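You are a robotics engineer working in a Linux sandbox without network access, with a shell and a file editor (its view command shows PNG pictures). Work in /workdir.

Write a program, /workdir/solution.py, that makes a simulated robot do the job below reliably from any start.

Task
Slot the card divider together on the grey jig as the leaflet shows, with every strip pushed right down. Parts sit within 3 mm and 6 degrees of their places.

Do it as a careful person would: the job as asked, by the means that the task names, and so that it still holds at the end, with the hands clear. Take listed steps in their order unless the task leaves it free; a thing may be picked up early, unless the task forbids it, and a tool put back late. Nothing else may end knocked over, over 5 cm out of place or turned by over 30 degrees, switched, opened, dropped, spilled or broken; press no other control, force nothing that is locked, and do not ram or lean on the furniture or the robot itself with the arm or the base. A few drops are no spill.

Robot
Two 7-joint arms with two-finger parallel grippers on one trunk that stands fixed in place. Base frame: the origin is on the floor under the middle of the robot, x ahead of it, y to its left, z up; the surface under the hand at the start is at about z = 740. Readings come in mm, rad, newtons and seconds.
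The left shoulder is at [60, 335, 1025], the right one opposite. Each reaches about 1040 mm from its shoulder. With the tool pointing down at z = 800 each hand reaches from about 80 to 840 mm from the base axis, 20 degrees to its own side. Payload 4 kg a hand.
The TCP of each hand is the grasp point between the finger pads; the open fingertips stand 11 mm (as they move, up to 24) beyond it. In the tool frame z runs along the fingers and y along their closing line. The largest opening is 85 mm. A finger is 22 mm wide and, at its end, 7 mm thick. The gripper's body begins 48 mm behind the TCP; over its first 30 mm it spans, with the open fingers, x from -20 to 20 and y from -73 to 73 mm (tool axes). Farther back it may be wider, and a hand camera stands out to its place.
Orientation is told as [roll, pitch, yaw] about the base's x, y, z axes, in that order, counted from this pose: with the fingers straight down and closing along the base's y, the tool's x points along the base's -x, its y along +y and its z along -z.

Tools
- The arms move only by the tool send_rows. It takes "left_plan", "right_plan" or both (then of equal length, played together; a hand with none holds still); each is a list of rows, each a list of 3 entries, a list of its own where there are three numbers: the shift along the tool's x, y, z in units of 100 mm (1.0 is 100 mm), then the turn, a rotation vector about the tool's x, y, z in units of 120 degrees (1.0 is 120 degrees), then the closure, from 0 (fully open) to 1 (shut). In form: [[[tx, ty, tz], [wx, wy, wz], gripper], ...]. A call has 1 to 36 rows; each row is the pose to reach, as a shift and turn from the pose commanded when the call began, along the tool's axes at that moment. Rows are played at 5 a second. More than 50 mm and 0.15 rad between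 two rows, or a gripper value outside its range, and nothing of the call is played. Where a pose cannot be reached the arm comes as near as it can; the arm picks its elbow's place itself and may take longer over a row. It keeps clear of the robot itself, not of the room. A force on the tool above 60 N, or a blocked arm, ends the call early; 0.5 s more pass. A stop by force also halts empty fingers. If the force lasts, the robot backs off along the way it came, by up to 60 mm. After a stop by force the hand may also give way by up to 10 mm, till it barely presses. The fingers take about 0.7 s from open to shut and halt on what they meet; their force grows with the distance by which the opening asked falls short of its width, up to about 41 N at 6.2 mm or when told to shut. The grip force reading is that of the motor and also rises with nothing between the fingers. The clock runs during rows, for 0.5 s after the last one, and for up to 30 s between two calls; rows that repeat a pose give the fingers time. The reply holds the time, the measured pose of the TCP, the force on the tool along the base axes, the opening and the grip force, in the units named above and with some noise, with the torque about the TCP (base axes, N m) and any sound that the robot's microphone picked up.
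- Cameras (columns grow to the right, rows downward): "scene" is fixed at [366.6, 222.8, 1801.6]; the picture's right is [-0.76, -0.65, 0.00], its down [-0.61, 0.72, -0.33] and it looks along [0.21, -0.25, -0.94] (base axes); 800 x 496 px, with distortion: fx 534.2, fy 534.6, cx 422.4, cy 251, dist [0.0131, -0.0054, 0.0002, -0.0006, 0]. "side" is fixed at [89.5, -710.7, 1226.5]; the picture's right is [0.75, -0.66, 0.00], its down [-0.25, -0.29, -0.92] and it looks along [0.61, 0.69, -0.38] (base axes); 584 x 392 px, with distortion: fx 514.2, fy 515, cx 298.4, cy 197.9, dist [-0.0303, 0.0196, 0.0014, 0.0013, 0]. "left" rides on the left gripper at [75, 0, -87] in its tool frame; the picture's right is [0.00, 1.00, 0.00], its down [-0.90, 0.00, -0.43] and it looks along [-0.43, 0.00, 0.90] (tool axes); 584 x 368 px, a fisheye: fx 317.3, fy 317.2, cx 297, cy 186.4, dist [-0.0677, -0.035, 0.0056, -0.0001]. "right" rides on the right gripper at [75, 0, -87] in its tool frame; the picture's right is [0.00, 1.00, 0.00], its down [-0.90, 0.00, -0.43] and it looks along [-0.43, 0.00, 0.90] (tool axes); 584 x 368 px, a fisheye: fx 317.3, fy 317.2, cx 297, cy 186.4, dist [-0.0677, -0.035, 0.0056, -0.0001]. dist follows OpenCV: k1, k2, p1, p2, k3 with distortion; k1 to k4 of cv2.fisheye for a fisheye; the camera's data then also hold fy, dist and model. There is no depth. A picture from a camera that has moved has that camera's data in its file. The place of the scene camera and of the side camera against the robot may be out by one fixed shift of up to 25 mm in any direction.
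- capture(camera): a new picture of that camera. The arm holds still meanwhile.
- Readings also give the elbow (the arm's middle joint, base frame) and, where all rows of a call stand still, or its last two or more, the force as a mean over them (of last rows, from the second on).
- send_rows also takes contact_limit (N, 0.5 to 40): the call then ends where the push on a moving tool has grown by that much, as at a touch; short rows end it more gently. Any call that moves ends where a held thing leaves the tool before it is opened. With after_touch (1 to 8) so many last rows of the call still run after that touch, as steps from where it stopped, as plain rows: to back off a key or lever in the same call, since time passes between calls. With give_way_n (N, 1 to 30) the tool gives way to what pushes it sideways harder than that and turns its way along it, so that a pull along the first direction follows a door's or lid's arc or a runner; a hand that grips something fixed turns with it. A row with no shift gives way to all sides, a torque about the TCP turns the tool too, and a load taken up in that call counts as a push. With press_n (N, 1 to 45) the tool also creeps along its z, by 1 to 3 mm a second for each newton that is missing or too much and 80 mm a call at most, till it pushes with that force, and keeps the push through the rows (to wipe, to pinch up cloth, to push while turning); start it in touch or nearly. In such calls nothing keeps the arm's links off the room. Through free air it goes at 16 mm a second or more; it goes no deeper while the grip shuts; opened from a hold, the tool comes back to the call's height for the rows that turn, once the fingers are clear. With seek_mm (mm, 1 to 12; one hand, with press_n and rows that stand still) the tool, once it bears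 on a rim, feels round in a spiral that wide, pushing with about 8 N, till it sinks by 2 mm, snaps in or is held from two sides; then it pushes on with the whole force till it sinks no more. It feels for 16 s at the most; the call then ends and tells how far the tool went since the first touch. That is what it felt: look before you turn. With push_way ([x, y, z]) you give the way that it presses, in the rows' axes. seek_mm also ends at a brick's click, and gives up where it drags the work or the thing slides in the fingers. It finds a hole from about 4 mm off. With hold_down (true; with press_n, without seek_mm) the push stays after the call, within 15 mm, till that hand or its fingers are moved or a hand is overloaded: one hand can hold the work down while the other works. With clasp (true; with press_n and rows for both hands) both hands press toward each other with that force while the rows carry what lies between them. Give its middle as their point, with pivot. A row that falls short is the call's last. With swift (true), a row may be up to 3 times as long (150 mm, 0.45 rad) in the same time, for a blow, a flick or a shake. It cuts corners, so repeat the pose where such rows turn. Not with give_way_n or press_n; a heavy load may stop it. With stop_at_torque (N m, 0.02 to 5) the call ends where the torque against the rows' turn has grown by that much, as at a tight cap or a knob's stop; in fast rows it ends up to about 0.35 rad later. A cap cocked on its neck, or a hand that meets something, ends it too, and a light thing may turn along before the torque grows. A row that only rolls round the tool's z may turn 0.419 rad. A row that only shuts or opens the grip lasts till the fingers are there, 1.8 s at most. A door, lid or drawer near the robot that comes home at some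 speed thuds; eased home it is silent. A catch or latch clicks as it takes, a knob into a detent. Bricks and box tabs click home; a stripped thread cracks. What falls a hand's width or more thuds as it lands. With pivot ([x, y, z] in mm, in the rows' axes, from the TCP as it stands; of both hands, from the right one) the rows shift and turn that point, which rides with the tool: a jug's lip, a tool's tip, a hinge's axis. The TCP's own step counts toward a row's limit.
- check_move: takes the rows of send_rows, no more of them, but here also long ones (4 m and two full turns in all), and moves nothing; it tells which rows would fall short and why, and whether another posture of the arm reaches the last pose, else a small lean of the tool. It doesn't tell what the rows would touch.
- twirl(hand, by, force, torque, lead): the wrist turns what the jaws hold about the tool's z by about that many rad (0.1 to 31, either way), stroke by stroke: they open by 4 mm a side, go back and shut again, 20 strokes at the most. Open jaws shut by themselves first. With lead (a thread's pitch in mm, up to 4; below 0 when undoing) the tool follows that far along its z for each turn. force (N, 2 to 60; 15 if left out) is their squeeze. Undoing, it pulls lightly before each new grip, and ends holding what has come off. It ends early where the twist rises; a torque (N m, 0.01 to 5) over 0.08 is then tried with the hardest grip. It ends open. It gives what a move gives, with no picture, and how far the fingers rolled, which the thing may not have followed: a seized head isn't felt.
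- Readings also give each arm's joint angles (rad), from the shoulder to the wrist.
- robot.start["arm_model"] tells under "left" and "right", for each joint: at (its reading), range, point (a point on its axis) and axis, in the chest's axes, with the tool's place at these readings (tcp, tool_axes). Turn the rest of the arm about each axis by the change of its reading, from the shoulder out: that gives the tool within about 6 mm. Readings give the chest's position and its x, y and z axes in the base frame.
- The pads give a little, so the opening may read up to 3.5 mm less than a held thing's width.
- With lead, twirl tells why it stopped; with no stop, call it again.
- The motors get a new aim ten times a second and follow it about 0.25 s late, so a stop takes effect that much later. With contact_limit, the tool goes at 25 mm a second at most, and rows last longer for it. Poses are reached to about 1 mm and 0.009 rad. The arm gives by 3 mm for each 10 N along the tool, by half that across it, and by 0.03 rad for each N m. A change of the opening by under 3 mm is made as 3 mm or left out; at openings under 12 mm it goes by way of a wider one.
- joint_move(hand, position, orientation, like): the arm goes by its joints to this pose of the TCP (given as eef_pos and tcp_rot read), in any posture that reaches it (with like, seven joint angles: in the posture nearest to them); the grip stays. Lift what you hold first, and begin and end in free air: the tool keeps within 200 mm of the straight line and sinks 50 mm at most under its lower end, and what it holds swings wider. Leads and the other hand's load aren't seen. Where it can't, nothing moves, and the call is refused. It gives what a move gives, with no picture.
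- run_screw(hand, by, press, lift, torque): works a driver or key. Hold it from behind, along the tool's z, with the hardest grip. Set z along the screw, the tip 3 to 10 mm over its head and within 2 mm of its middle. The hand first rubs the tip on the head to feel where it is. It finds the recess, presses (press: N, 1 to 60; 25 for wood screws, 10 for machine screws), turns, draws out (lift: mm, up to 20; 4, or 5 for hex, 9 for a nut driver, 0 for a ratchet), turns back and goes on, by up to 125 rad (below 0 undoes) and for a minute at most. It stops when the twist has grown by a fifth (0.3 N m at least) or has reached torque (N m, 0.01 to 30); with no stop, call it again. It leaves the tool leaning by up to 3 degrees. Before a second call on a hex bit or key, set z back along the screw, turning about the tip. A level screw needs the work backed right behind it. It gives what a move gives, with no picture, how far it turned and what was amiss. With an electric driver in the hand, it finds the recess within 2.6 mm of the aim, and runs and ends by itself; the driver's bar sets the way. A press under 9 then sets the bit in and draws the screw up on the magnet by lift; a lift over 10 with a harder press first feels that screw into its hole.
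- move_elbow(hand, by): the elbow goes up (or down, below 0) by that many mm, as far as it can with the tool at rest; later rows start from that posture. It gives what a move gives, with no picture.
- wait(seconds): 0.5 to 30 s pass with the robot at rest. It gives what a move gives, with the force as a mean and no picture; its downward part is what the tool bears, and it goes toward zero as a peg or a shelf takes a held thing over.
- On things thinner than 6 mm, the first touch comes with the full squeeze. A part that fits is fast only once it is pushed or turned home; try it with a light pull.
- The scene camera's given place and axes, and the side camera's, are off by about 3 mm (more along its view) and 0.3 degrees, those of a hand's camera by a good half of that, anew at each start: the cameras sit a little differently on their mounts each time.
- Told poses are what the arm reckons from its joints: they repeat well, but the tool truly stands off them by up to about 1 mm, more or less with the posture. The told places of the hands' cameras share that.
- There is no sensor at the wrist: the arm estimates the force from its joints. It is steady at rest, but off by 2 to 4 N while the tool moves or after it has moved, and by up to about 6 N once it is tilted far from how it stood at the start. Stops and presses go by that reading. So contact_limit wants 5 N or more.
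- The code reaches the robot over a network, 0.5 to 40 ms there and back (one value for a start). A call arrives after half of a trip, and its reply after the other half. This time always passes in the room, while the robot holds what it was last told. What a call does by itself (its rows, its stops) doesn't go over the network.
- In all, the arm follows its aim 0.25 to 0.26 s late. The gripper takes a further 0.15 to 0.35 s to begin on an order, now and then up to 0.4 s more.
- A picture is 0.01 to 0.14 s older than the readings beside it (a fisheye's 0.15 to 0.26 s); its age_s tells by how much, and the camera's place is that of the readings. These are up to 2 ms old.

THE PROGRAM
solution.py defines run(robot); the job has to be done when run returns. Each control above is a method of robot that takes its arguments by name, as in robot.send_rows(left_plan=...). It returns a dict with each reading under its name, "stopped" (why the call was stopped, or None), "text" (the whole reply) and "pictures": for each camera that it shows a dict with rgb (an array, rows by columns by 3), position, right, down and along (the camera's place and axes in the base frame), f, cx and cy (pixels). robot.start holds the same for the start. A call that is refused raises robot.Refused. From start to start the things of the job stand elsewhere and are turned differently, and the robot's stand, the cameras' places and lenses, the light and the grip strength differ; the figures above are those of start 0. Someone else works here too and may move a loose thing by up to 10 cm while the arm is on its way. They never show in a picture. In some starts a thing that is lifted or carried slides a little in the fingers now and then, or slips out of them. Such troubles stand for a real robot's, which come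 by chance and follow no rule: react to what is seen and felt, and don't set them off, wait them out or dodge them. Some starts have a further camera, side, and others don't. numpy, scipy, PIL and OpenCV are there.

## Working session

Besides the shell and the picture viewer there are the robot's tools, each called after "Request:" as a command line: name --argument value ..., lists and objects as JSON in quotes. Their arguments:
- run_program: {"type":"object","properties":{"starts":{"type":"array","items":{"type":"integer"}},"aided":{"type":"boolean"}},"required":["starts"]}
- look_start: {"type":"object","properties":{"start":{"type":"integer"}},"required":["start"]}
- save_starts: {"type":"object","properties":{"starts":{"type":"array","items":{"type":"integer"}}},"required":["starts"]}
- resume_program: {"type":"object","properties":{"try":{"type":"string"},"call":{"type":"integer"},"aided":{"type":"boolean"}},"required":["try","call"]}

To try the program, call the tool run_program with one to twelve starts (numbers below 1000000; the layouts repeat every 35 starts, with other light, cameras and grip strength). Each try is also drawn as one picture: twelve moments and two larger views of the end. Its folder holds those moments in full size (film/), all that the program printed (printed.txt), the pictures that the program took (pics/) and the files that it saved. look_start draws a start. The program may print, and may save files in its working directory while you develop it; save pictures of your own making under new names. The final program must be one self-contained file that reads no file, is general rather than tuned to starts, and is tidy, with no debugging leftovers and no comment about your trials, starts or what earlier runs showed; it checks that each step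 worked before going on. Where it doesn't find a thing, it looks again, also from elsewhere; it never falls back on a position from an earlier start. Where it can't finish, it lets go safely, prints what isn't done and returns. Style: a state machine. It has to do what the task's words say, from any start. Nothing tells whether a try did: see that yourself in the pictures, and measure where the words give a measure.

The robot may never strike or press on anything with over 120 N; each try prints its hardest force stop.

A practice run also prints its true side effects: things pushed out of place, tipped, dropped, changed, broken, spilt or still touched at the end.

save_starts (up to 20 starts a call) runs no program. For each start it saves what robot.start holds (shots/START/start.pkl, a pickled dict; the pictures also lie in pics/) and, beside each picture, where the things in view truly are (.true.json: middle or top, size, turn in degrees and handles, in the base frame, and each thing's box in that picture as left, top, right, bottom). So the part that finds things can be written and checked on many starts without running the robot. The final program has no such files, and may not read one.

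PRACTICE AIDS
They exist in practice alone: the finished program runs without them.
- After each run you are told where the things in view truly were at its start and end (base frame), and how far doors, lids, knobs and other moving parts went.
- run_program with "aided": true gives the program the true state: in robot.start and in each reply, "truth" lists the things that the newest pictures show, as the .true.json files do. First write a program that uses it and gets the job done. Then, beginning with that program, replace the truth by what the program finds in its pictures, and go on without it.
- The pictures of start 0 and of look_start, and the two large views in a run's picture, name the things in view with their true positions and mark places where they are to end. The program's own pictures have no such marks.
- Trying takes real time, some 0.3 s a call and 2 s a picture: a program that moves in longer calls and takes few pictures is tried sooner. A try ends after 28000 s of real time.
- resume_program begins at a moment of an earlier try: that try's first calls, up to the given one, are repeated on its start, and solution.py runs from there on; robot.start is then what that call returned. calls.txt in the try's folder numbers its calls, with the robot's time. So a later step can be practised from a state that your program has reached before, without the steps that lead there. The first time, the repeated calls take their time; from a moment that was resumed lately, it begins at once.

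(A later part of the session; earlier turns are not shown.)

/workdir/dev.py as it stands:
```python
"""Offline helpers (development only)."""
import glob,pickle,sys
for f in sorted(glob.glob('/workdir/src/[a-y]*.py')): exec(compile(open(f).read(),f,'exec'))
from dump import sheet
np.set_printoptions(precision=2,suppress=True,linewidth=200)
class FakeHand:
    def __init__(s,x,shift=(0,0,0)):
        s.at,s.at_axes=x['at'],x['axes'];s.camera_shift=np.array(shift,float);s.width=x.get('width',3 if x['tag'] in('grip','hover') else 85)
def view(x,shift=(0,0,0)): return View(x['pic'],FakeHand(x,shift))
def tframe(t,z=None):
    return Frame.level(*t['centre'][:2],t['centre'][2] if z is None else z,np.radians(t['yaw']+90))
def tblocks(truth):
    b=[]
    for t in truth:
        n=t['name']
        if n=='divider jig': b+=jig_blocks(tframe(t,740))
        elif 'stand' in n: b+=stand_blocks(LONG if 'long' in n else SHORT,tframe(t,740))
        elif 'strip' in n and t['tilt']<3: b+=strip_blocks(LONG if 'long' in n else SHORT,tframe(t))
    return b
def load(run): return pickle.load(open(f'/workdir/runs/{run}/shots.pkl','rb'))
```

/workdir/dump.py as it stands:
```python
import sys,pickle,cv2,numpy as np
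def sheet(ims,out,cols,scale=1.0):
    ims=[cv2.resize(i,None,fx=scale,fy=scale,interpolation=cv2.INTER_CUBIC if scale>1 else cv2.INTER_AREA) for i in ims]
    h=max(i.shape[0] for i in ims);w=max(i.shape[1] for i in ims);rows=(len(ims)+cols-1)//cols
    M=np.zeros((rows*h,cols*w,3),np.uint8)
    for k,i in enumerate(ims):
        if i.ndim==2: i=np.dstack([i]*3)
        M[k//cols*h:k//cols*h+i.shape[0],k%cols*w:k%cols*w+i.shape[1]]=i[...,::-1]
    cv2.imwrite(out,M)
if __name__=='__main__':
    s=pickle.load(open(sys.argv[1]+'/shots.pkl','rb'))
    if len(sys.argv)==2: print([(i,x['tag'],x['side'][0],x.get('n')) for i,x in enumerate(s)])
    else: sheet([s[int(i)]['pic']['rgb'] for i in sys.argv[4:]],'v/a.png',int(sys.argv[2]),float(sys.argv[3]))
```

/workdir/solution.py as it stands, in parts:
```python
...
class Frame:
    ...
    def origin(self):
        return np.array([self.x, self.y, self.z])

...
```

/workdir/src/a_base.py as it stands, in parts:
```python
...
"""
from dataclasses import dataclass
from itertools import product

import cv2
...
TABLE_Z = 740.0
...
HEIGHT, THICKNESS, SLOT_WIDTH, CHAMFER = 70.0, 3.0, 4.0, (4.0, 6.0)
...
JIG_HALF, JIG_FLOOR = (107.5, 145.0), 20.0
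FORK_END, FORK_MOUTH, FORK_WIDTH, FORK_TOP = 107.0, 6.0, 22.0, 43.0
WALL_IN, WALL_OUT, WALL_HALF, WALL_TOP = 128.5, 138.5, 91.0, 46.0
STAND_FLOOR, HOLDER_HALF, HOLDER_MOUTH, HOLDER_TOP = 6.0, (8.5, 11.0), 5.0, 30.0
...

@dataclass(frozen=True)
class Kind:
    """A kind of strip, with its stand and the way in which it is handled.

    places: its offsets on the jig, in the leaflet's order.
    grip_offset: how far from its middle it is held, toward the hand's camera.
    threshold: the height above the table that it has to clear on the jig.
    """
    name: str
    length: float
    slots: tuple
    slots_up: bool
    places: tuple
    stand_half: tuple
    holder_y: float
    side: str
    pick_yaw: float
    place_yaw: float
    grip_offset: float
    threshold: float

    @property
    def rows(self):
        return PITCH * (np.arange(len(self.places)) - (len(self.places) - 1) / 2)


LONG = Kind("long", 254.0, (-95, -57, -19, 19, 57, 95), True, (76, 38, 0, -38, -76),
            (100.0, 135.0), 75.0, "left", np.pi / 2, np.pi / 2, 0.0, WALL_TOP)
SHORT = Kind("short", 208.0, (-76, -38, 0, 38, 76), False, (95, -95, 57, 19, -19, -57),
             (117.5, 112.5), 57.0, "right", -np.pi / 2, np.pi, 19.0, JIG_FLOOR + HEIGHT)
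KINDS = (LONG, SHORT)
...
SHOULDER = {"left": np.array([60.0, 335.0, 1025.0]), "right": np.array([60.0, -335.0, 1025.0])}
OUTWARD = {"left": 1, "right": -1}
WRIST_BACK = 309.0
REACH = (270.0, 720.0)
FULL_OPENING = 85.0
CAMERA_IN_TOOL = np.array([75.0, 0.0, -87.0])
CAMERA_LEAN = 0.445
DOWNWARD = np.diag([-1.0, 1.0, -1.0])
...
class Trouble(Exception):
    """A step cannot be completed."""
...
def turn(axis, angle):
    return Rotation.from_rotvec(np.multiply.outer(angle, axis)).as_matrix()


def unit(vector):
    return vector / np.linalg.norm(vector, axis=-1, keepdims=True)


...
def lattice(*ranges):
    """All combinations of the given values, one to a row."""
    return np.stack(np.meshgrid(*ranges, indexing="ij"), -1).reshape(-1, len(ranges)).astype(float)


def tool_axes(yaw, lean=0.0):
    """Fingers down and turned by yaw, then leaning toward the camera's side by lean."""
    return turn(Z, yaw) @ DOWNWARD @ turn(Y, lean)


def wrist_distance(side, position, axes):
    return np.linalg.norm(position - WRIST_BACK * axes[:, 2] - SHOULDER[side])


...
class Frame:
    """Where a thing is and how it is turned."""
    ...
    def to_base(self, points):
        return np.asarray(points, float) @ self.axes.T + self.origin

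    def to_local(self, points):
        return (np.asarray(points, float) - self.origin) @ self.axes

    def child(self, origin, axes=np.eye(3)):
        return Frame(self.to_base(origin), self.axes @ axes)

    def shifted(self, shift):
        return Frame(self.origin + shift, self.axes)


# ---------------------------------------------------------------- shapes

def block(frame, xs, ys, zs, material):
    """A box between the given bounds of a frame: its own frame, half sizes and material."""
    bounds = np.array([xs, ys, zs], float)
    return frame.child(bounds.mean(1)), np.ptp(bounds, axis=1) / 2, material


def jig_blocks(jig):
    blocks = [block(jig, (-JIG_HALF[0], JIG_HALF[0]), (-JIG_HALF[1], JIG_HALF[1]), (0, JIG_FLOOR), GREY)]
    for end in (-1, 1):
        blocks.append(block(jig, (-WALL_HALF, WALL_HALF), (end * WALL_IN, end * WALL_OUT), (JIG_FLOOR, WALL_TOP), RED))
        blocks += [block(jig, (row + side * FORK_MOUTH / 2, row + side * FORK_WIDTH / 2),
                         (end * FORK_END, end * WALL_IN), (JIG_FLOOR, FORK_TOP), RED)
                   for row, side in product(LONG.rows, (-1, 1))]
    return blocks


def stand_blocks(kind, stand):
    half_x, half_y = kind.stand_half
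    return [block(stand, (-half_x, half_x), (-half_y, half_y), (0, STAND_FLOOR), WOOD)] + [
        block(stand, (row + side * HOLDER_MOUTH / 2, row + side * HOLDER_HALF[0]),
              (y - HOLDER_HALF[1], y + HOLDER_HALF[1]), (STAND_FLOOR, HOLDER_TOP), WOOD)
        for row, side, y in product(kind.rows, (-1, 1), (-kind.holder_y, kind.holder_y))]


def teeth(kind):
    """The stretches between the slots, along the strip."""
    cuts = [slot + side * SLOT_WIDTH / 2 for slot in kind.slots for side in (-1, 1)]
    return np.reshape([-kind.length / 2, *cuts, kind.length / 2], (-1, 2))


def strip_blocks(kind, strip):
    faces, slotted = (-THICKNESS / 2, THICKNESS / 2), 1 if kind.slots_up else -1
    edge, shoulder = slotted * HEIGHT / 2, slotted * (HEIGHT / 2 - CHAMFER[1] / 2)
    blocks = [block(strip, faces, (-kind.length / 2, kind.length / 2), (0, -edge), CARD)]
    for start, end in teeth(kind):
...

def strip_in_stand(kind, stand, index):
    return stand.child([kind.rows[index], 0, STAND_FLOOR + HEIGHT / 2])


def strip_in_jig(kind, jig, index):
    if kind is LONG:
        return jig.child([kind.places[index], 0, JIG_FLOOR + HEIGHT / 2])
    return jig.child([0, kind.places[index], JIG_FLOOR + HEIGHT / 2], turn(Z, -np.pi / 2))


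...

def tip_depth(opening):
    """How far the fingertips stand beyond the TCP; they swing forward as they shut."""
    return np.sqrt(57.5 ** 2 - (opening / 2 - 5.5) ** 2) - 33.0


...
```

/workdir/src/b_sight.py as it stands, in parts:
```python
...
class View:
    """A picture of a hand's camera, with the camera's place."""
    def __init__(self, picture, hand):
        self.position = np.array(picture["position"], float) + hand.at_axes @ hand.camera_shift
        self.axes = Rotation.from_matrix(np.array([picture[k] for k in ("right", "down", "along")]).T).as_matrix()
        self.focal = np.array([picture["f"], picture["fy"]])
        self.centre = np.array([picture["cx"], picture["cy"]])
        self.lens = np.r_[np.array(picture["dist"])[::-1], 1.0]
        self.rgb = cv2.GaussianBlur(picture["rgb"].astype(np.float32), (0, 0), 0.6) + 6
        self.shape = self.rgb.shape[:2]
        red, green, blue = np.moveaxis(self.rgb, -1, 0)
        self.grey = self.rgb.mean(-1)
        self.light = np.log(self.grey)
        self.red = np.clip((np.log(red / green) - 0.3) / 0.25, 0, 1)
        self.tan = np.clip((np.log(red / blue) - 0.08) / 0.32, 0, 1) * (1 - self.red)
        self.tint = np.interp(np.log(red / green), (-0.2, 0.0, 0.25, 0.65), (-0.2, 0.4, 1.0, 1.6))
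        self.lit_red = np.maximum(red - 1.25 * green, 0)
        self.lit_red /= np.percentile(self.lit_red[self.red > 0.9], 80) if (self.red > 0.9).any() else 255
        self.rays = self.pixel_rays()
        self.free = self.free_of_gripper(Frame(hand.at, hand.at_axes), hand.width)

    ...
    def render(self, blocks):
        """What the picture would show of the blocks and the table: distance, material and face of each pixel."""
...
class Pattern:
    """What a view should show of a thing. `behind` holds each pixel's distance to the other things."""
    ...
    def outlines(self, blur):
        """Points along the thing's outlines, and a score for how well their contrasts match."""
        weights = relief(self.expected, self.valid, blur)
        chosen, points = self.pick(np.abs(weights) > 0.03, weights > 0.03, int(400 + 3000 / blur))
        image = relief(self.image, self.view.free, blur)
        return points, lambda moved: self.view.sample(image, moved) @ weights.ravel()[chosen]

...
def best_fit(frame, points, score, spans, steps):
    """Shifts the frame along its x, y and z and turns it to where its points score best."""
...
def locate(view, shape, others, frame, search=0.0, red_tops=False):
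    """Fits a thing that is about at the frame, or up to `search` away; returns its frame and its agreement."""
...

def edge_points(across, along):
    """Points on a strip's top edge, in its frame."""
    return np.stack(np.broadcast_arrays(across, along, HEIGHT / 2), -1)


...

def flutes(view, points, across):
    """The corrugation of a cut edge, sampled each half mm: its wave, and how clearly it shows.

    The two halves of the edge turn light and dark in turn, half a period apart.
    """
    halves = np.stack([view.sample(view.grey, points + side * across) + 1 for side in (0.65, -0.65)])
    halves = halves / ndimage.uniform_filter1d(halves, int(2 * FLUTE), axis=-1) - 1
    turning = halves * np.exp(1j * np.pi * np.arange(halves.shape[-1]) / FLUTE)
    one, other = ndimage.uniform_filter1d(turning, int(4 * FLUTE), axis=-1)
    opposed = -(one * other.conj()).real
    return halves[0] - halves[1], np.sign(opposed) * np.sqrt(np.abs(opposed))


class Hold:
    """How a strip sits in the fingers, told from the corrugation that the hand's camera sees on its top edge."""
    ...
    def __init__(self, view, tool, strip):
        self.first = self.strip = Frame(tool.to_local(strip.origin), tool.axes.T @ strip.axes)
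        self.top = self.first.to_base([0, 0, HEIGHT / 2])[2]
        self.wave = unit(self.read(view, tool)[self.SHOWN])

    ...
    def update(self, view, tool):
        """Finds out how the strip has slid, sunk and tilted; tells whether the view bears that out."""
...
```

View /workdir/start0/pics/000_scene.png

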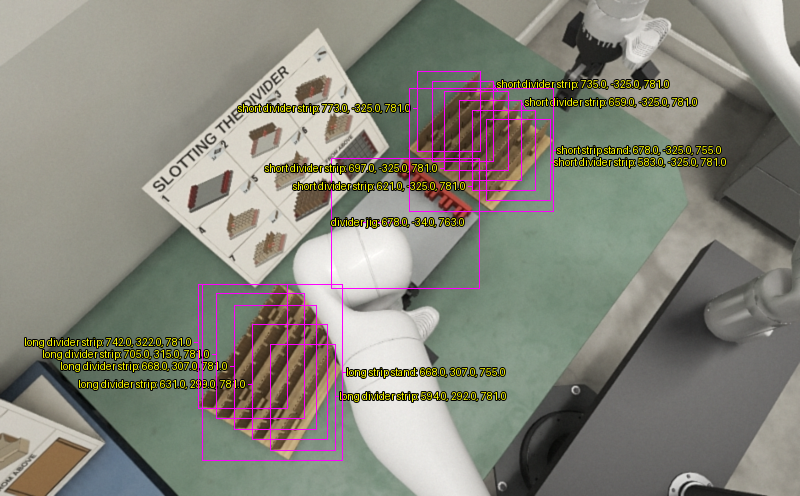

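```bash
cd /workdir; python - <<'E'
import re
p='src/a_base.py';s=open(p).read()
s=s.replace('''from dataclasses import dataclass
from itertools import product
''','''from collections import Counter
from dataclasses import dataclass
from enum import Enum, auto
from functools import partial
from itertools import product
''')
s=s.replace('''    threshold: the height above the table that it has to clear on the jig.
''','').replace("    threshold: float\n","").replace("np.pi / 2, np.pi / 2, 0.0, WALL_TOP)","np.pi / 2, np.pi / 2, 0.0)").replace("-np.pi / 2, np.pi, 19.0, JIG_FLOOR + HEIGHT)","-np.pi / 2, np.pi, 19.0)")
old=s[s.index('def wrist_distance'):s.index('@dataclass\nclass Frame')]
s=s.replace(old,'')
s=s.replace('''    def shifted(self, shift):
        return Frame(self.origin + shift, self.axes)
''','''    def shifted(self, shift):
        return Frame(self.origin + shift, self.axes)

    def at_height(self, z):
        return Frame(np.array([*self.origin[:2], z]), self.axes)

    def inverse(self):
        return Frame(-self.origin @ self.axes, self.axes.T)

    def __matmul__(self, inner):
        return self.child(inner.origin, inner.axes)


ORIGIN = Frame(np.zeros(3), np.eye(3))


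def tilt_and_heading(axes):
    """A tool's lean from straight down, as a rotation vector, and its yaw from 0 to 2 pi."""
    tilt = unit(np.cross(-Z, axes[:, 2]) + 1e-12) * np.arccos(np.clip(-axes[2, 2], -1, 1))
    level = turn(tilt, -1.0) @ axes @ DOWNWARD
    return tilt, np.arctan2(level[1, 0], level[0, 0]) % (2 * np.pi)


def way(start, goal, step=45.0, count=1):
    """Tool poses from the start to the goal; the wrist never turns through yaw 0, where its range ends."""
    (tilt, heading), (goal_tilt, goal_heading) = tilt_and_heading(start.axes), tilt_and_heading(goal.axes)
    angle = np.linalg.norm(goal_tilt - tilt) + abs(goal_heading - heading)
    count = int(np.ceil(max(np.linalg.norm(goal.origin - start.origin) / step, angle / 0.14, count)))
    return [Frame(start.origin + share * (goal.origin - start.origin),
                  turn(tilt + share * (goal_tilt - tilt), 1.0) @ tool_axes(heading + share * (goal_heading - heading)))
            for share in np.arange(1, count + 1) / count]


def wrist_offset(side, tool):
    return tool.to_base(-WRIST_BACK * Z) - SHOULDER[side]


def reachable(side, tool):
    return REACH[0] <= np.linalg.norm(wrist_offset(side, tool)) <= REACH[1]


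def overreach(side, tool):
    """How far a pose has to come toward the robot, along x, to be within reach."""
    ahead, aside, above = wrist_offset(side, tool)
    return ahead - np.sqrt(max(REACH[1] ** 2 - aside ** 2 - above ** 2, 0))
''')
s=s.replace('''def strip_in_stand(kind, stand, index):
    return stand.child([kind.rows[index], 0, STAND_FLOOR + HEIGHT / 2])


def strip_in_jig(kind, jig, index):
    if kind is LONG:
        return jig.child([kind.places[index], 0, JIG_FLOOR + HEIGHT / 2])
    return jig.child([0, kind.places[index], JIG_FLOOR + HEIGHT / 2], turn(Z, -np.pi / 2))
''','''def place_on_jig(kind, offset):
    if kind is LONG:
        return Frame.level(offset, 0, JIG_FLOOR + HEIGHT / 2, 0)
    return Frame.level(0, offset, JIG_FLOOR + HEIGHT / 2, -np.pi / 2)


def grip_on(kind, strip):
    """The tool's pose for holding an upright strip by its top edge."""
    return strip.child((HEIGHT / 2 - 1) * Z, tool_axes(kind.pick_yaw)).child(kind.grip_offset * X)
''')
s=s.replace('''def tip_depth(opening):''','''def highest_under(points, blocks, margin):
    """The height of the highest upright block that lies under one of the points or within the margin of it."""
    return max([TABLE_Z] + [frame.origin[2] + half[2] for frame, half, _ in blocks
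                            if (np.abs(frame.to_local(points)[..., :2]) < half[:2] + margin).all(-1).any()])


def tip_depth(opening):''')
s=s.replace("    pick_yaw: float\n    place_yaw: float\n","    pick_yaw: float\n").replace('"left", np.pi / 2, np.pi / 2, 0.0)','"left", np.pi / 2, 0.0)').replace('-np.pi / 2, np.pi, 19.0)','-np.pi / 2, 19.0)')
s=s.replace('''    grip_offset: how far''','''    side, pick_yaw: the hand that takes it, and that hand's yaw against the strip.
    grip_offset: how far''')
open(p,'w').write(s)
p='src/b_sight.py';s=open(p).read()
s=s.replace("hand.at_axes @ hand.camera_shift","hand.tool.axes @ hand.camera_shift").replace("Frame(hand.at, hand.at_axes)","hand.tool")
s=s.replace(s[s.index('def edge_points'):s.index('def flutes')],'''def slide_to_fit(view, kind, strip, others):
    """Fits an upright strip along its own length; returns its frame and its agreement."""
    behind = view.render(others)[0]
    for blur, span, step in [(3.0, 18, 2), (1.5, 2, 0.5)]:
        strip = best_fit(strip, *Pattern(view, strip_blocks(kind, strip), behind).outlines(blur), (0, span, 0, 0), (1, step, 1, 1))
    return strip, Pattern(view, strip_blocks(kind, strip), behind).agreement()


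''')
s=s.replace("self.first = self.strip = Frame(tool.to_local(strip.origin), tool.axes.T @ strip.axes)","self.first = self.strip = strip")
open(p,'w').write(s)
E
cat > src/c_motion.py <<'E'


# ---------------------------------------------------------------- moving

FREE_HEIGHT = TABLE_Z + 175.0
TOUCH = 8.0
MAX_ROWS = 36


class Hand:
    """One arm. `aim` is the pose that was last commanded and `tool` the one that was last measured."""

    def __init__(self, robot, side):
        self.robot, self.side = robot, side
        self.opening, self.camera_shift = FULL_OPENING, np.zeros(3)
        self.read(robot.start)
        self.aim = self.tool

    def read(self, reply):
        axes = Rotation.from_euler("xyz", reply[self.side + "_tcp_rot"]).as_matrix() @ DOWNWARD
        self.tool = Frame(np.array(reply[self.side + "_eef_pos"], float), axes)
        self.width = reply[self.side + "_grip_width"]

    @property
    def holding(self):
        return self.opening == 0 and 1.5 < self.width < 6.0

    def plan(self, poses):
        steps = [self.aim.inverse() @ pose for pose in poses]
        return {self.side + "_plan": [[(step.origin / 100).tolist(),
                                       (Rotation.from_matrix(step.axes).as_rotvec() / np.radians(120)).tolist(),
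                                       1 - self.opening / FULL_OPENING] for step in steps]}

    def arrive(self, reply, goal):
        """Books the end of a call; tells whether it ran to its last row."""
        self.read(reply)
        whole = not reply["stopped"] and f"{self.side} hand out of reach" not in reply["text"]
        self.aim = goal if whole else self.tool
        return whole

    def move(self, *goals, step=45.0, rest=0, **options):
        """Goes straight from goal to goal; tells whether it got to the last one."""
        poses = [pose for start, goal in zip((self.aim, *goals), goals) for pose in way(start, goal, step)]
        poses += poses[-1:] * rest
        return all(self.arrive(self.robot.send_rows(**self.plan(part), **options), part[-1])
                   for part in (poses[first:first + MAX_ROWS] for first in range(0, len(poses), MAX_ROWS)))

    def feel(self, goal, force=TOUCH):
        """Goes slowly toward the goal and stops at a touch; tells whether the way was free."""
        return self.move(goal, step=5.0, contact_limit=force)

    def grip(self, opening):
        self.opening = opening
        self.move(self.aim, rest=4)

    def travel(self, goal, opening=None):
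        """Goes to the goal over the top of everything on the table."""
        raised = [pose.at_height(max(pose.origin[2], FREE_HEIGHT)) for pose in (self.aim, goal)]
        if self.aim.origin[2] < FREE_HEIGHT - 1:
            self.move(self.within_reach(raised[0]))
        self.opening = self.opening if opening is None else opening
        return self.move(self.within_reach(raised[1]), goal, rest=1)

    def within_reach(self, pose):
        """The pose, drawn level toward the shoulder as far as need be."""
        offset = wrist_offset(self.side, pose)
        excess = np.linalg.norm(offset[:2]) - np.sqrt(max(REACH[1] ** 2 - offset[2] ** 2, 0))
        return pose.shifted(-max(excess, 0) * unit(offset * [1, 1, 0]))

    def settle(self, goal):
        """Steps on till the measured pose is the wanted one."""
        for _ in range(3):
            if np.linalg.norm(goal.origin - self.tool.origin) > 0.4 or np.abs(goal.axes - self.tool.axes).max() > 0.004:
                self.move(goal @ self.tool.inverse() @ self.aim, step=10.0, rest=1)

    def unwind(self, goal):
        """Goes to the goal by the joints, into the posture in which the arm works best."""
        reply = self.robot.joint_move(hand=self.side, position=goal.origin.tolist(),
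                                      orientation=Rotation.from_matrix(goal.axes @ DOWNWARD).as_euler("xyz").tolist(),
                                      like=[0.1, 0.5, -0.4, 1.4, 0.2, 1.3, -0.5 * OUTWARD[self.side]])
        self.arrive(reply, goal)
        self.move(goal, rest=1)

    def park(self):
        goal = Frame(np.array([420.0, 470.0 * OUTWARD[self.side], 1000.0]), tool_axes(np.pi))
        if np.linalg.norm(goal.origin - self.aim.origin) > 5:
            self.travel(goal)

    def look(self):
        reply = self.robot.capture(camera=self.side)
        self.read(reply)
        return View(reply["pictures"][self.side], self)

    def look_down(self, point, yaw, height=305.0):
        """A view straight down from this height above the table, over the point or as near as the arm gets."""
        camera = Frame(np.array([*point[:2], TABLE_Z + height]), tool_axes(yaw, CAMERA_LEAN))
        self.travel(self.within_reach(camera.child(-CAMERA_IN_TOOL)), FULL_OPENING)
        return self.look()


def move_together(hands, goals, step=45.0, **options):
    """Moves both hands in step, each straight to its goal."""
    count = max(len(way(hand.aim, goal, step)) for hand, goal in zip(hands, goals))
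    plans = {}
    for hand, goal in zip(hands, goals):
        plans.update(hand.plan(way(hand.aim, goal, step, count)))
    reply = hands[0].robot.send_rows(**plans, **options)
    return all([hand.arrive(reply, goal) for hand, goal in zip(hands, goals)])
E
cat > src/e_job.py <<'E'


# ---------------------------------------------------------------- the job

CARRY_CLEARANCE = 28.0
SEATED = 2.5


class Fixture:
    """The jig or a stand, with the strips that are in it. `home` is where it belongs."""

    def __init__(self, name, body, front, floor, side):
        self.name, self.body, self.front, self.floor, self.side = name, body, front, floor, side
        self.frame = self.home = None
        self.strips = []

    def blocks(self, frame=None):
        frame = frame or self.frame
        return self.body(frame) + [block for kind, place in self.strips for block in strip_blocks(kind, frame @ place)]


class State(Enum):
    SURVEY = auto()
    CALIBRATE = auto()
    DRAW_JIG_NEAR = auto()
    NEXT_STRIP = auto()
    PICK = auto()
    CARRY = auto()
    INSERT = auto()
    PRESS = auto()
    SET_DOWN = auto()
    SEARCH = auto()
    PUT_BACK = auto()
    DONE = auto()


class Job:
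    """The state machine: each state is a method that returns the next state."""

    def __init__(self, robot):
        self.robot = robot
        self.hands = {side: Hand(robot, side) for side in SHOULDER}
        self.jig = Fixture("jig", jig_blocks, JIG_HALF[0], JIG_FLOOR, "left")
        self.stands = {kind: Fixture(f"stand of the {kind.name} strips", partial(stand_blocks, kind),
                                     kind.stand_half[0], STAND_FLOOR, kind.side) for kind in KINDS}
        for kind, stand in self.stands.items():
            stand.strips = [(kind, Frame.level(row, 0, STAND_FLOOR + HEIGHT / 2, 0)) for row in kind.rows]
        self.fixtures = [*self.stands.values(), self.jig]
        self.to_do = [(kind, place_on_jig(kind, offset)) for kind in KINDS for offset in kind.places]
        self.strip = self.hold = None
        self.visits = Counter()

    def run(self):
        state = State.SURVEY
        while state is not State.DONE:
            self.visits[state] += 1
            if self.visits[state] > 12:
                raise Trouble(f"the step {state.name} keeps failing")
            state = getattr(self, state.name.lower())()

    # What the strip that is next in the leaflet's order needs.

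    @property
    def kind(self):
        return self.to_do[0][0]

    @property
    def place(self):
        return self.jig.frame @ self.to_do[0][1]

    @property
    def hand(self):
        return self.hands[self.kind.side]

    def use(self, side):
        """The hand of that side, once the other one is out of its way."""
        self.hands["right" if side == "left" else "left"].park()
        return self.hands[side]

    # Looking at the jig and the stands.

    def blocks(self, without=None):
        return [block for fixture in self.fixtures if fixture is not without and fixture.frame for block in fixture.blocks()]

    def fit(self, fixture, view, guess, search=0.0):
        """The fixture's frame as the view shows it, or None."""
        is_jig = fixture is self.jig
        frame, agreement = locate(view, fixture.blocks, self.blocks(fixture), guess, search, red_tops=is_jig)
        return frame if agreement > (0.36 if is_jig else 0.45) else None

    def find(self, fixture, hand, guess):
        """Searches for a fixture from above the guess, and then from all around it."""
        for shift in [(0, 0), (-60, 120), (-60, -120), (-160, 0), (120, 0)]:
            around = guess.shifted([*shift, 0])
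            frame = self.fit(fixture, hand.look_down(around.origin, np.pi, 400.0), around, 200.0)
            if frame:
                return frame.at_height(TABLE_Z)
        raise Trouble(f"the {fixture.name} is not to be seen")

    def observe(self, fixture, hand, yaw, point=None):
        """Brings the fixture's frame up to date and returns the view; its home follows if someone has moved it."""
        for _ in range(3):
            view = hand.look_down(fixture.frame.to_base(np.zeros(3) if point is None else point), fixture.frame.yaw + yaw)
            frame = self.fit(fixture, view, fixture.frame)
            if frame:
                fixture.frame = frame.at_height(TABLE_Z)
                return view
            found = self.find(fixture, hand, fixture.frame)
            if fixture.home and np.linalg.norm(found.origin - fixture.frame.origin) > 25:
                fixture.home = Frame(fixture.home.origin + found.origin - fixture.frame.origin, found.axes)
            fixture.frame = found
        raise Trouble(f"the {fixture.name} does not look as it should")

    # Getting ready.

    def survey(self):
        for side, hand in self.hands.items():
            hand.unwind(Frame(np.array([600.0, 300.0 * OUTWARD[side], 1020.0]), tool_axes(np.pi, CAMERA_LEAN)))
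        for stand in self.stands.values():
            stand.frame = self.find(stand, self.hands[stand.side], Frame.level(680, 320 * OUTWARD[stand.side], TABLE_Z, 0))
        return State.CALIBRATE

    def calibrate(self):
        """Each camera sees its stand from two opposite yaws: half of the difference is the camera's own error."""
        for kind, stand in self.stands.items():
            hand, frames = self.use(kind.side), []
            for yaw in (-kind.pick_yaw, kind.pick_yaw):
                frames.append(self.fit(stand, hand.look_down(stand.frame.to_base(-50 * X), stand.frame.yaw + yaw), stand.frame))
            if not all(frames):
                return State.SURVEY
            middle = Frame((frames[0].origin + frames[1].origin) / 2, frames[1].axes)
            stand.frame = stand.home = middle.at_height(TABLE_Z)
            error = frames[1].origin - middle.origin + (middle.origin[2] - TABLE_Z) * Z
            hand.camera_shift = hand.camera_shift - error @ hand.tool.axes
        between = np.mean([stand.frame.origin for stand in self.stands.values()], axis=0)
        self.jig.side = "left" if between[1] > 0 else "right"
        hand = self.use(self.jig.side)
        self.jig.frame = self.find(self.jig, hand, Frame.level(*between, 0))
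        self.observe(self.jig, hand, OUTWARD[hand.side] * 0.75 * np.pi)
        self.jig.home = self.jig.frame
        return State.DRAW_JIG_NEAR

    def stand_overreach(self, kind):
        stand = self.stands[kind]
        last = grip_on(kind, stand.frame @ Frame.level(kind.rows[-1], 0, STAND_FLOOR + HEIGHT / 2, 0))
        return max(overreach(kind.side, last.at_height(FREE_HEIGHT)), 0)

    def draw_jig_near(self):
        """Both hands draw the jig by its front forks: within reach, and clear of the rows of the long strips."""
        jig, hands = self.jig, list(self.hands.values())
        front_row = self.stands[LONG].frame.to_base(LONG.rows[0] * X)[0] - self.stand_overreach(LONG)
        pull = max([jig.frame.to_base(max(LONG.places) * X)[0] - front_row]
                   + [overreach(kind.side, grip_on(kind, jig.frame @ place).at_height(FREE_HEIGHT + 20)) for kind, place in self.to_do])
        if pull < 10:
            return State.NEXT_STRIP
        grips = [jig.frame.child([LONG.rows[0], OUTWARD[hand.side] * (FORK_END + 6), FORK_TOP + 15],
                                 tool_axes(-OUTWARD[hand.side] * np.pi / 2)) for hand in hands]
        for hand, grip in sorted(zip(hands, grips), key=lambda pair: pair[0].side != jig.side):
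            hand.travel(grip.shifted(25 * Z), FORK_WIDTH + 8)
        if all(hand.feel(grip, 15.0) for hand, grip in zip(hands, grips)):
            for hand in hands:
                hand.grip(0)
            if all(abs(hand.width - FORK_WIDTH) < 3 for hand in hands):
                for share in (0.5, 1.0):
                    move_together(hands, [grip.shifted(-share * (pull + 5) * X) for grip in grips], step=10.0)
                jig.frame = jig.frame.shifted((hands[0].tool.origin[0] - grips[0].origin[0]) * X)
            for hand in hands:
                hand.grip(FORK_WIDTH + 8)
        move_together(hands, [hand.aim.shifted(40 * Z) for hand in hands])
        self.observe(jig, self.use(self.kind.side), self.kind.pick_yaw)
        return State.DRAW_JIG_NEAR

    # Slotting the strips in.

    def next_strip(self):
        """Looks at the jig, and at the strip in the front row of its stand."""
        if not self.to_do:
            return State.PUT_BACK
        kind, hand, stand = self.kind, self.use(self.kind.side), self.stands[self.kind]
        self.observe(self.jig, hand, kind.pick_yaw + self.to_do[0][1].yaw)
        row = stand.strips[0][1]
        view = self.observe(stand, hand, kind.pick_yaw, row.origin - 50 * X)
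        del stand.strips[0]
        self.strip, agreement = slide_to_fit(view, kind, stand.frame @ row, self.blocks())
        return State.PICK if agreement > 0.4 else State.SEARCH

    def pick(self):
        """Takes the upright strip by its top edge; a stand with rows out of reach is drawn nearer by it."""
        kind, hand, stand = self.kind, self.hand, self.stands[self.kind]
        grip = grip_on(kind, self.strip)
        if hand.travel(grip.shifted(38 * Z), 22.0) and hand.feel(grip):
            hand.grip(0)
        if not hand.holding:
            hand.grip(22.0)
            return State.SEARCH
        in_hand = grip.inverse() @ self.strip
        self.hold = Hold(hand.look(), hand.tool, in_hand.shifted((grip.origin - hand.tool.origin) @ grip.axes * [1, 0, 1]))
        pull = self.stand_overreach(kind)
        if pull > 5 and abs(stand.frame.to_local(self.strip.origin)[0]) < stand.front:
            hand.move(grip.shifted(-pull * X), step=10.0)
            stand.frame = stand.frame.shifted((hand.tool.origin[0] - grip.origin[0]) * X)
        return State.CARRY

    def carry_to(self, place):
        """Carries the held strip to above a place, on the robot's side of the things; tells whether it is still held."""
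        hand, in_hand, blocks = self.hand, self.hold.strip, self.blocks()
        start, goal = hand.aim, place @ in_hand.inverse()
        inner, outer = sorted((start, goal), key=lambda pose: pose.origin[0])
        corner = Frame(np.array([inner.origin[0], *outer.origin[1:]]), outer.axes)
        underside = in_hand.to_base(lattice([0], np.linspace(-0.5, 0.5, 21) * self.kind.length, [-HEIGHT / 2]))
        goals = []
        for leg in ((start, corner), (corner, goal)):
            points = np.array([pose.to_base(underside) for pose in [leg[0], *way(*(end.at_height(0) for end in leg), 10.0)][1:]])
            height = highest_under(points, blocks, 12.0) + CARRY_CLEARANCE - points[..., 2].min()
            goals += [end.at_height(height) for end in leg]
        hand.move(*goals, rest=1)
        return hand.holding

    def carry(self):
        if not self.carry_to(self.place):
            return State.SEARCH
        return State.INSERT if self.hold.update(self.hand.look(), self.hand.tool) else State.SET_DOWN

    def insert(self):
        """Lowers the strip into its place; where it lands on a rim, it is tried a little to each side."""
        hand, tries = self.hand, self.visits[State.INSERT] - 1
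        across, along = [(0, 0), (0, 1.3), (0, -1.3), (1.3, 0), (-1.3, 0)][tries % 5]
        seat = self.place.child([across, along, 0]) @ self.hold.strip.inverse()
        above = seat.shifted((5 + (WALL_TOP - JIG_FLOOR if self.kind is LONG else HEIGHT)) * Z)
        hand.move(above, step=15.0, rest=1)
        hand.settle(above)
        if hand.holding:
            hand.feel(hand.aim.shifted(seat.origin - above.origin - 8 * Z))
        if not hand.holding or hand.tool.origin[2] < seat.origin[2] + SEATED:
            return State.PRESS
        if not self.hold.update(hand.look(), hand.tool):
            return State.SET_DOWN
        if (hand.tool @ self.hold.strip).origin[2] < self.place.origin[2] + SEATED:
            return State.PRESS
        return State.SET_DOWN if tries % 5 == 4 else State.CARRY

    def press(self):
        """Lets go and pushes the strip right down with the fingertips, which also tells its height."""
        hand = self.hand
        top = grip_on(self.kind, self.place).shifted((tip_depth(0) + 1) * Z)
        hand.grip(14.0)
        hand.move(hand.aim.shifted(max(top.origin[2] + 12 - hand.aim.origin[2], 36) * Z), step=20.0)
        hand.grip(0)
        hand.move(top.at_height(hand.aim.origin[2]))
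        touched = not hand.feel(top.shifted(-8 * Z))
        if not touched or abs(hand.tool.origin[2] - top.origin[2]) > SEATED + 1:
            return State.SEARCH
        self.jig.strips.append(self.to_do.pop(0))
        self.visits.clear()
        return State.NEXT_STRIP

    def set_down(self):
        raise Trouble("set_down")

    def search(self):
        raise Trouble("search")

    # Tidying up.

    def put_back(self):
        """Pushes the stands and the jig back home with the open fingertips, till the pictures show them there."""
        for fixture in self.fixtures:
            hand = self.use(fixture.side)
            for _ in range(4):
                if fixture.home.origin[0] - fixture.frame.origin[0] < 1.5:
                    break
                self.push(fixture, hand)
                self.observe(fixture, hand, OUTWARD[hand.side] * 0.75 * np.pi)
        for hand in self.hands.values():
            hand.park()
        return State.DONE

    def push(self, fixture, hand):
        lean, height = (0.5, 14.5) if fixture is self.jig else (0.0, 2.5)
        contact = Frame(np.array([-fixture.front, 0, height]), tool_axes(np.pi, lean)).child([-11, 0, -tip_depth(FULL_OPENING)])
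        start, goal = fixture.frame @ contact, fixture.home @ contact
        if fixture is self.jig and goal.origin[0] - start.origin[0] > 40:
            goal = goal.shifted(-25 * X)
        hand.travel(start.shifted(30 * Z - 12 * X), FULL_OPENING)
        if hand.feel(start.shifted(-12 * X)):
            hand.move(start, goal, step=10.0)
            hand.settle(goal)
            fixture.frame = (hand.tool @ contact.inverse()).at_height(TABLE_Z)
            fixture.frame = Frame.level(*fixture.frame.origin, fixture.frame.yaw)
        hand.move(hand.aim.shifted(-30 * X), step=15.0)


def run(robot):
    job = Job(robot)
    try:
        job.run()
    except (Trouble, robot.Refused) as trouble:
        print(f"Stopped, with {len(job.to_do)} strips not in place: {trouble}")
E
cat > hooks.py <<'E'


# ---- practice hooks (never part of the final program)
import pickle,time as _t,traceback
np.set_printoptions(precision=2,suppress=True,linewidth=220)
_log=open('log.txt','w');_shots=[];_G={'state':'','truth':None,'t':0}
def P(*a): print(*a,file=_log,flush=True)
def fr(f): return None if f is None else '(%.1f %.1f %.1f | %.2f)'%(*f.origin,np.degrees(f.yaw))
def _wrap(owner,name,after):
    g=owner if isinstance(owner,dict) else None
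    f=g[name] if g else getattr(owner,name)
    def w(*a,**k):
        r=f(*a,**k);after(r,*a,**k);return r
    if g: g[name]=w
    else: setattr(owner,name,w)
def _read(r,h,reply):
    h.reply=reply;_G['t']=reply.get('time_s',0)
    if reply.get('truth') is not None: _G['truth']=reply['truth']
_wrap(Hand,'read',_read)
def _arr(r,h,reply,goal):
    if not r: P('    stop',h.side[0],(reply['stopped'] or [l for l in reply['text'].split('\n') if 'reach' in l][0])[:110],'at',h.tool.origin,'goal',goal.origin,'F',np.array(reply[h.side+'_contact_force']),'w',h.width)
_wrap(Hand,'arrive',_arr)
def _look(v,h):
    j=_G['job'];pic=dict(h.reply['pictures'][h.side])
    _shots.append(dict(tag=_G['state'],pic=pic,truth=h.reply.get('truth'),at=h.tool.origin,axes=h.tool.axes,side=h.side,width=h.width,shift=h.camera_shift,n=11-len(j.to_do),
      fix=[(None if f.frame is None else (f.frame.origin,f.frame.axes),[(k.name,p.origin,p.axes) for k,p in f.strips]) for f in j.fixtures],drop=_G.get('drop')))
    v.index=len(_shots)-1
_wrap(Hand,'look',_look)
def _tr(name,near):
    ts=[t for t in _G['truth'] or [] if name in t['name']]
    if not ts: return ''
    t=min(ts,key=lambda t:np.linalg.norm(np.array(t['centre'])-near));return 'true %s yaw %.1f tilt %s z %s'%(t['centre'],t['yaw']+90,t['tilt'],t['foot_top_z'])
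_wrap(globals(),'locate',lambda r,v,*a,**k:P('    locate #%d'%v.index,fr(r[0]),'%.2f'%r[1],_tr('jig' if k.get('red_tops') else 'stand',r[0].origin)))
_wrap(globals(),'slide_to_fit',lambda r,v,k,s,o:P('    slide %.1f %.2f'%(s.to_local(r[0].origin)[1],r[1]),fr(r[0]),_tr('divider strip',r[0].origin)))
_wrap(Hold,'update',lambda r,h,v,t:P('    hold #%d m %.2f sink %.1f tilt %.1f line %.1f %.3f'%(v.index,h.match,h.sink,np.degrees(h.tilt),*h.line),fr(t@h.strip),_tr('divider strip',(t@h.strip).origin)))
def _state(name):
    f=getattr(Job,name)
    def w(j):
        _G['state']=name;_G['job']=j;P('%s n=%d t=%.0f cpu=%.0f'%(name.upper(),11-len(j.to_do),_G['t'],_t.process_time()));return f(j)
    setattr(Job,name,w)
_run=run
def run(robot):
    for s in State:
        if s is not State.DONE: _state(s.name.lower())
    try: _run(robot)
    except Exception: P(traceback.format_exc());print('CRASH')
    finally:
        j=_G['job'];P('END todo',len(j.to_do),'t',_G['t'],'shift',[h.camera_shift for h in j.hands.values()],[(fr(f.frame),fr(f.home)) for f in j.fixtures])
        pickle.dump(_shots,open('shots.pkl','wb'))
E
cat > mk.sh <<'E'
#!/bin/sh
# mk.sh            -> final program;  mk.sh hooks.py [more.py] -> practice program
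cd /workdir; cat src/[a-y]*.py "$@" > solution.py; python -m pyflakes solution.py 2>/dev/null; python -c "import ast;ast.parse(open('solution.py').read())"; wc -l solution.py
E
chmod +x mk.sh; ./mk.sh hooks.py
python - <<'E'
s=open('/workdir/dev.py').read()
s=s.replace("s.at,s.at_axes=x['at'],x['axes'];s.camera_shift=np.array(shift,float)","s.tool=Frame(x['at'],x['axes']);s.camera_shift=np.array(x.get('shift',shift),float)")
open('/workdir/dev.py','w').write(s)
E
```

```text
918 solution.py
```

Request:
run_program --starts '[103]' --aided true

```text
start 103: the program ran to its end; ended at 20 s after 6 calls; force stops 0; side effects: none; picture: runs/011_start103/film.png
truly, at the start (base frame, mm): divider jig middle [628.0, 16.0, 763.0], turned -90.0 degrees; long divider strip middle [557.0, 360.0, 781.0], turned -96.0 degrees; long divider strip middle [595.0, 356.0, 781.0], turned -96.0 degrees; long divider strip middle [633.0, 352.0, 781.0], turned -96.0 degrees; long divider strip middle [671.0, 348.0, 781.0], turned -96.0 degrees; long divider strip middle [708.0, 344.0, 781.0], turned -96.0 degrees; short divider strip middle [533.0, -275.0, 781.0], turned -90.0 degrees; short divider strip middle [571.0, -275.0, 781.0], turned -90.0 degrees; short divider strip middle [609.0, -275.0, 781.0], turned -90.0 degrees; short divider strip middle [647.0, -275.0, 781.0], turned -90.0 degrees; short divider strip middle [685.0, -275.0, 781.0], turned -90.0 degrees; short divider strip middle [723.0, -275.0, 781.0], turned -90.0 degrees; short strip stand middle [628.0, -275.0, 755.0], turned -90.0 degrees; long strip stand middle [633.0, 352.0, 755.0], turned -96.0 degrees
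truly, at the end (base frame, mm): divider jig middle [628.0, 16.0, 763.0], turned -90.0 degrees; long divider strip middle [557.0, 360.0, 781.0], turned -96.0 degrees; long divider strip middle [595.0, 356.0, 781.0], turned -96.0 degrees; long divider strip middle [633.0, 352.0, 781.0], turned -96.0 degrees; long divider strip middle [671.0, 348.0, 781.0], turned -96.0 degrees; long divider strip middle [708.0, 344.0, 781.0], turned -96.0 degrees; short divider strip middle [533.0, -275.0, 781.0], turned -90.0 degrees; short divider strip middle [571.0, -275.0, 781.0], turned -90.0 degrees; short divider strip middle [609.0, -275.0, 781.0], turned -90.0 degrees; short divider strip middle [647.0, -275.0, 781.0], turned -90.0 degrees; short divider strip middle [685.0, -275.0, 781.0], turned -90.0 degrees; short divider strip middle [723.0, -275.0, 781.0], turned -90.0 degrees; short strip stand middle [628.0, -275.0, 755.0], turned -90.0 degrees; long strip stand middle [633.0, 352.0, 755.0], turned -96.0 degrees; divider leaflet middle [873.0, 10.0, 873.0], turned -89.0 degrees
CRASH
```

```bash
cd /workdir; cat runs/011_start103/log.txt; wc -l src/*.py
```

```text
SURVEY n=0 t=0 cpu=1
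Traceback (most recent call last):
  File "solution.py", line 914, in run
    try: _run(robot)
         ~~~~^^^^^^^
  File "solution.py", line 867, in run
    job.run()
    ~~~~~~~^^
  File "solution.py", line 630, in run
    state = getattr(self, state.name.lower())()
  File "solution.py", line 908, in w
    _G['state']=name;_G['job']=j;P('%s n=%d t=%.0f cpu=%.0f'%(name.upper(),11-len(j.to_do),_G['t'],_t.process_time()));return f(j)
                                                                                                                              ~^^^
  File "solution.py", line 691, in survey
    stand.frame = self.find(stand, self.hands[stand.side], Frame.level(680, 320 * OUTWARD[stand.side], TABLE_Z, 0))
                  ~~~~~~~~~^^^^^^^^^^^^^^^^^^^^^^^^^^^^^^^^^^^^^^^^^^^^^^^^^^^^^^^^^^^^^^^^^^^^^^^^^^^^^^^^^^^^^^^^
  File "solution.py", line 666, in find
    frame = self.fit(fixture, hand.look_down(around.origin, np.pi, 400.0), around, 200.0)
                              ~~~~~~~~~~~~~~^^^^^^^^^^^^^^^^^^^^^^^^^^^^^
  File "solution.py", line 561, in look_down
    return self.look()
           ~~~~~~~~~^^
  File "solution.py", line 882, in w
    r=f(*a,**k);after(r,*a,**k);return r
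  File "solution.py", line 554, in look
    self.read(reply)
    ~~~~~~~~~^^^^^^^
  File "solution.py", line 882, in w
    r=f(*a,**k);after(r,*a,**k);return r
  File "solution.py", line 483, in read
    axes = Rotation.from_euler("xyz", reply[self.side + "_tcp_rot"]).as_matrix() @ DOWNWARD
                                      ~~~~~^^^^^^^^^^^^^^^^^^^^^^^^
KeyError: 'left_tcp_rot'

END todo 11 t 20.1 shift [array([0., 0., 0.]), array([0., 0., 0.])] [(None, None), (None, None), (None, None)]
  252 src/a_base.py
  211 src/b_sight.py
  108 src/c_motion.py
  298 src/e_job.py
  869 total
```

```bash
cd /workdir; python - <<'E'
p='src/c_motion.py';s=open(p).read()
s=s.replace('''        reply = self.robot.capture(camera=self.side)
        self.read(reply)
        return View(reply["pictures"][self.side], self)''','''        return View(self.robot.capture(camera=self.side)["pictures"][self.side], self)''')
open(p,'w').write(s)
p='hooks.py';s=open(p).read()
s=s.replace("_wrap(Hand,'look',_look)","""def _lk(h):
    h.reply=r=h.robot.capture(camera=h.side);_G['truth']=r.get('truth');v=View(r['pictures'][h.side],h);_look(v,h);return v
Hand.look=_lk""")
open(p,'w').write(s)
E
./mk.sh hooks.py
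```

```text
918 solution.py
```

Request:
run_program --starts '[103]' --aided true

```text
start 103: the program ran to its end; ended at 677 s after 356 calls; force stops 2, the hardest at 63 N; side effects: none; picture: runs/012_start103/film.png
truly, at the start (base frame, mm): divider jig middle [628.0, 16.0, 763.0], turned -90.0 degrees; long divider strip middle [557.0, 360.0, 781.0], turned -96.0 degrees; long divider strip middle [595.0, 356.0, 781.0], turned -96.0 degrees; long divider strip middle [633.0, 352.0, 781.0], turned -96.0 degrees; long divider strip middle [671.0, 348.0, 781.0], turned -96.0 degrees; long divider strip middle [708.0, 344.0, 781.0], turned -96.0 degrees; short divider strip middle [533.0, -275.0, 781.0], turned -90.0 degrees; short divider strip middle [571.0, -275.0, 781.0], turned -90.0 degrees; short divider strip middle [609.0, -275.0, 781.0], turned -90.0 degrees; short divider strip middle [647.0, -275.0, 781.0], turned -90.0 degrees; short divider strip middle [685.0, -275.0, 781.0], turned -90.0 degrees; short divider strip middle [723.0, -275.0, 781.0], turned -90.0 degrees; short strip stand middle [628.0, -275.0, 755.0], turned -90.0 degrees; long strip stand middle [633.0, 352.0, 755.0], turned -96.0 degrees
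truly, at the end (base frame, mm): divider jig middle [700.0, 38.0, 763.0], turned -90.0 degrees; long divider strip middle [776.0, 37.0, 795.0], turned -90.0 degrees; long divider strip middle [738.0, 37.0, 795.0], turned -90.0 degrees; long divider strip middle [700.0, 37.0, 795.0], turned -90.0 degrees; long divider strip middle [662.0, 38.0, 795.0], turned -90.0 degrees; long divider strip middle [624.0, 38.0, 795.0], turned -90.0 degrees; short divider strip middle [699.0, 132.0, 795.0], turned 180.0 degrees; short divider strip middle [699.0, -58.0, 795.0], turned 180.0 degrees; short divider strip middle [699.0, 94.0, 795.0], turned 180.0 degrees; short divider strip middle [699.0, 56.0, 795.0], turned 180.0 degrees; short divider strip middle [699.0, 18.0, 795.0], turned 180.0 degrees; short divider strip middle [699.0, -20.0, 795.0], turned 180.0 degrees; long strip stand middle [633.0, 353.0, 755.0], turned -96.0 degrees; short strip stand middle [629.0, -275.0, 755.0], turned -90.0 degrees
```

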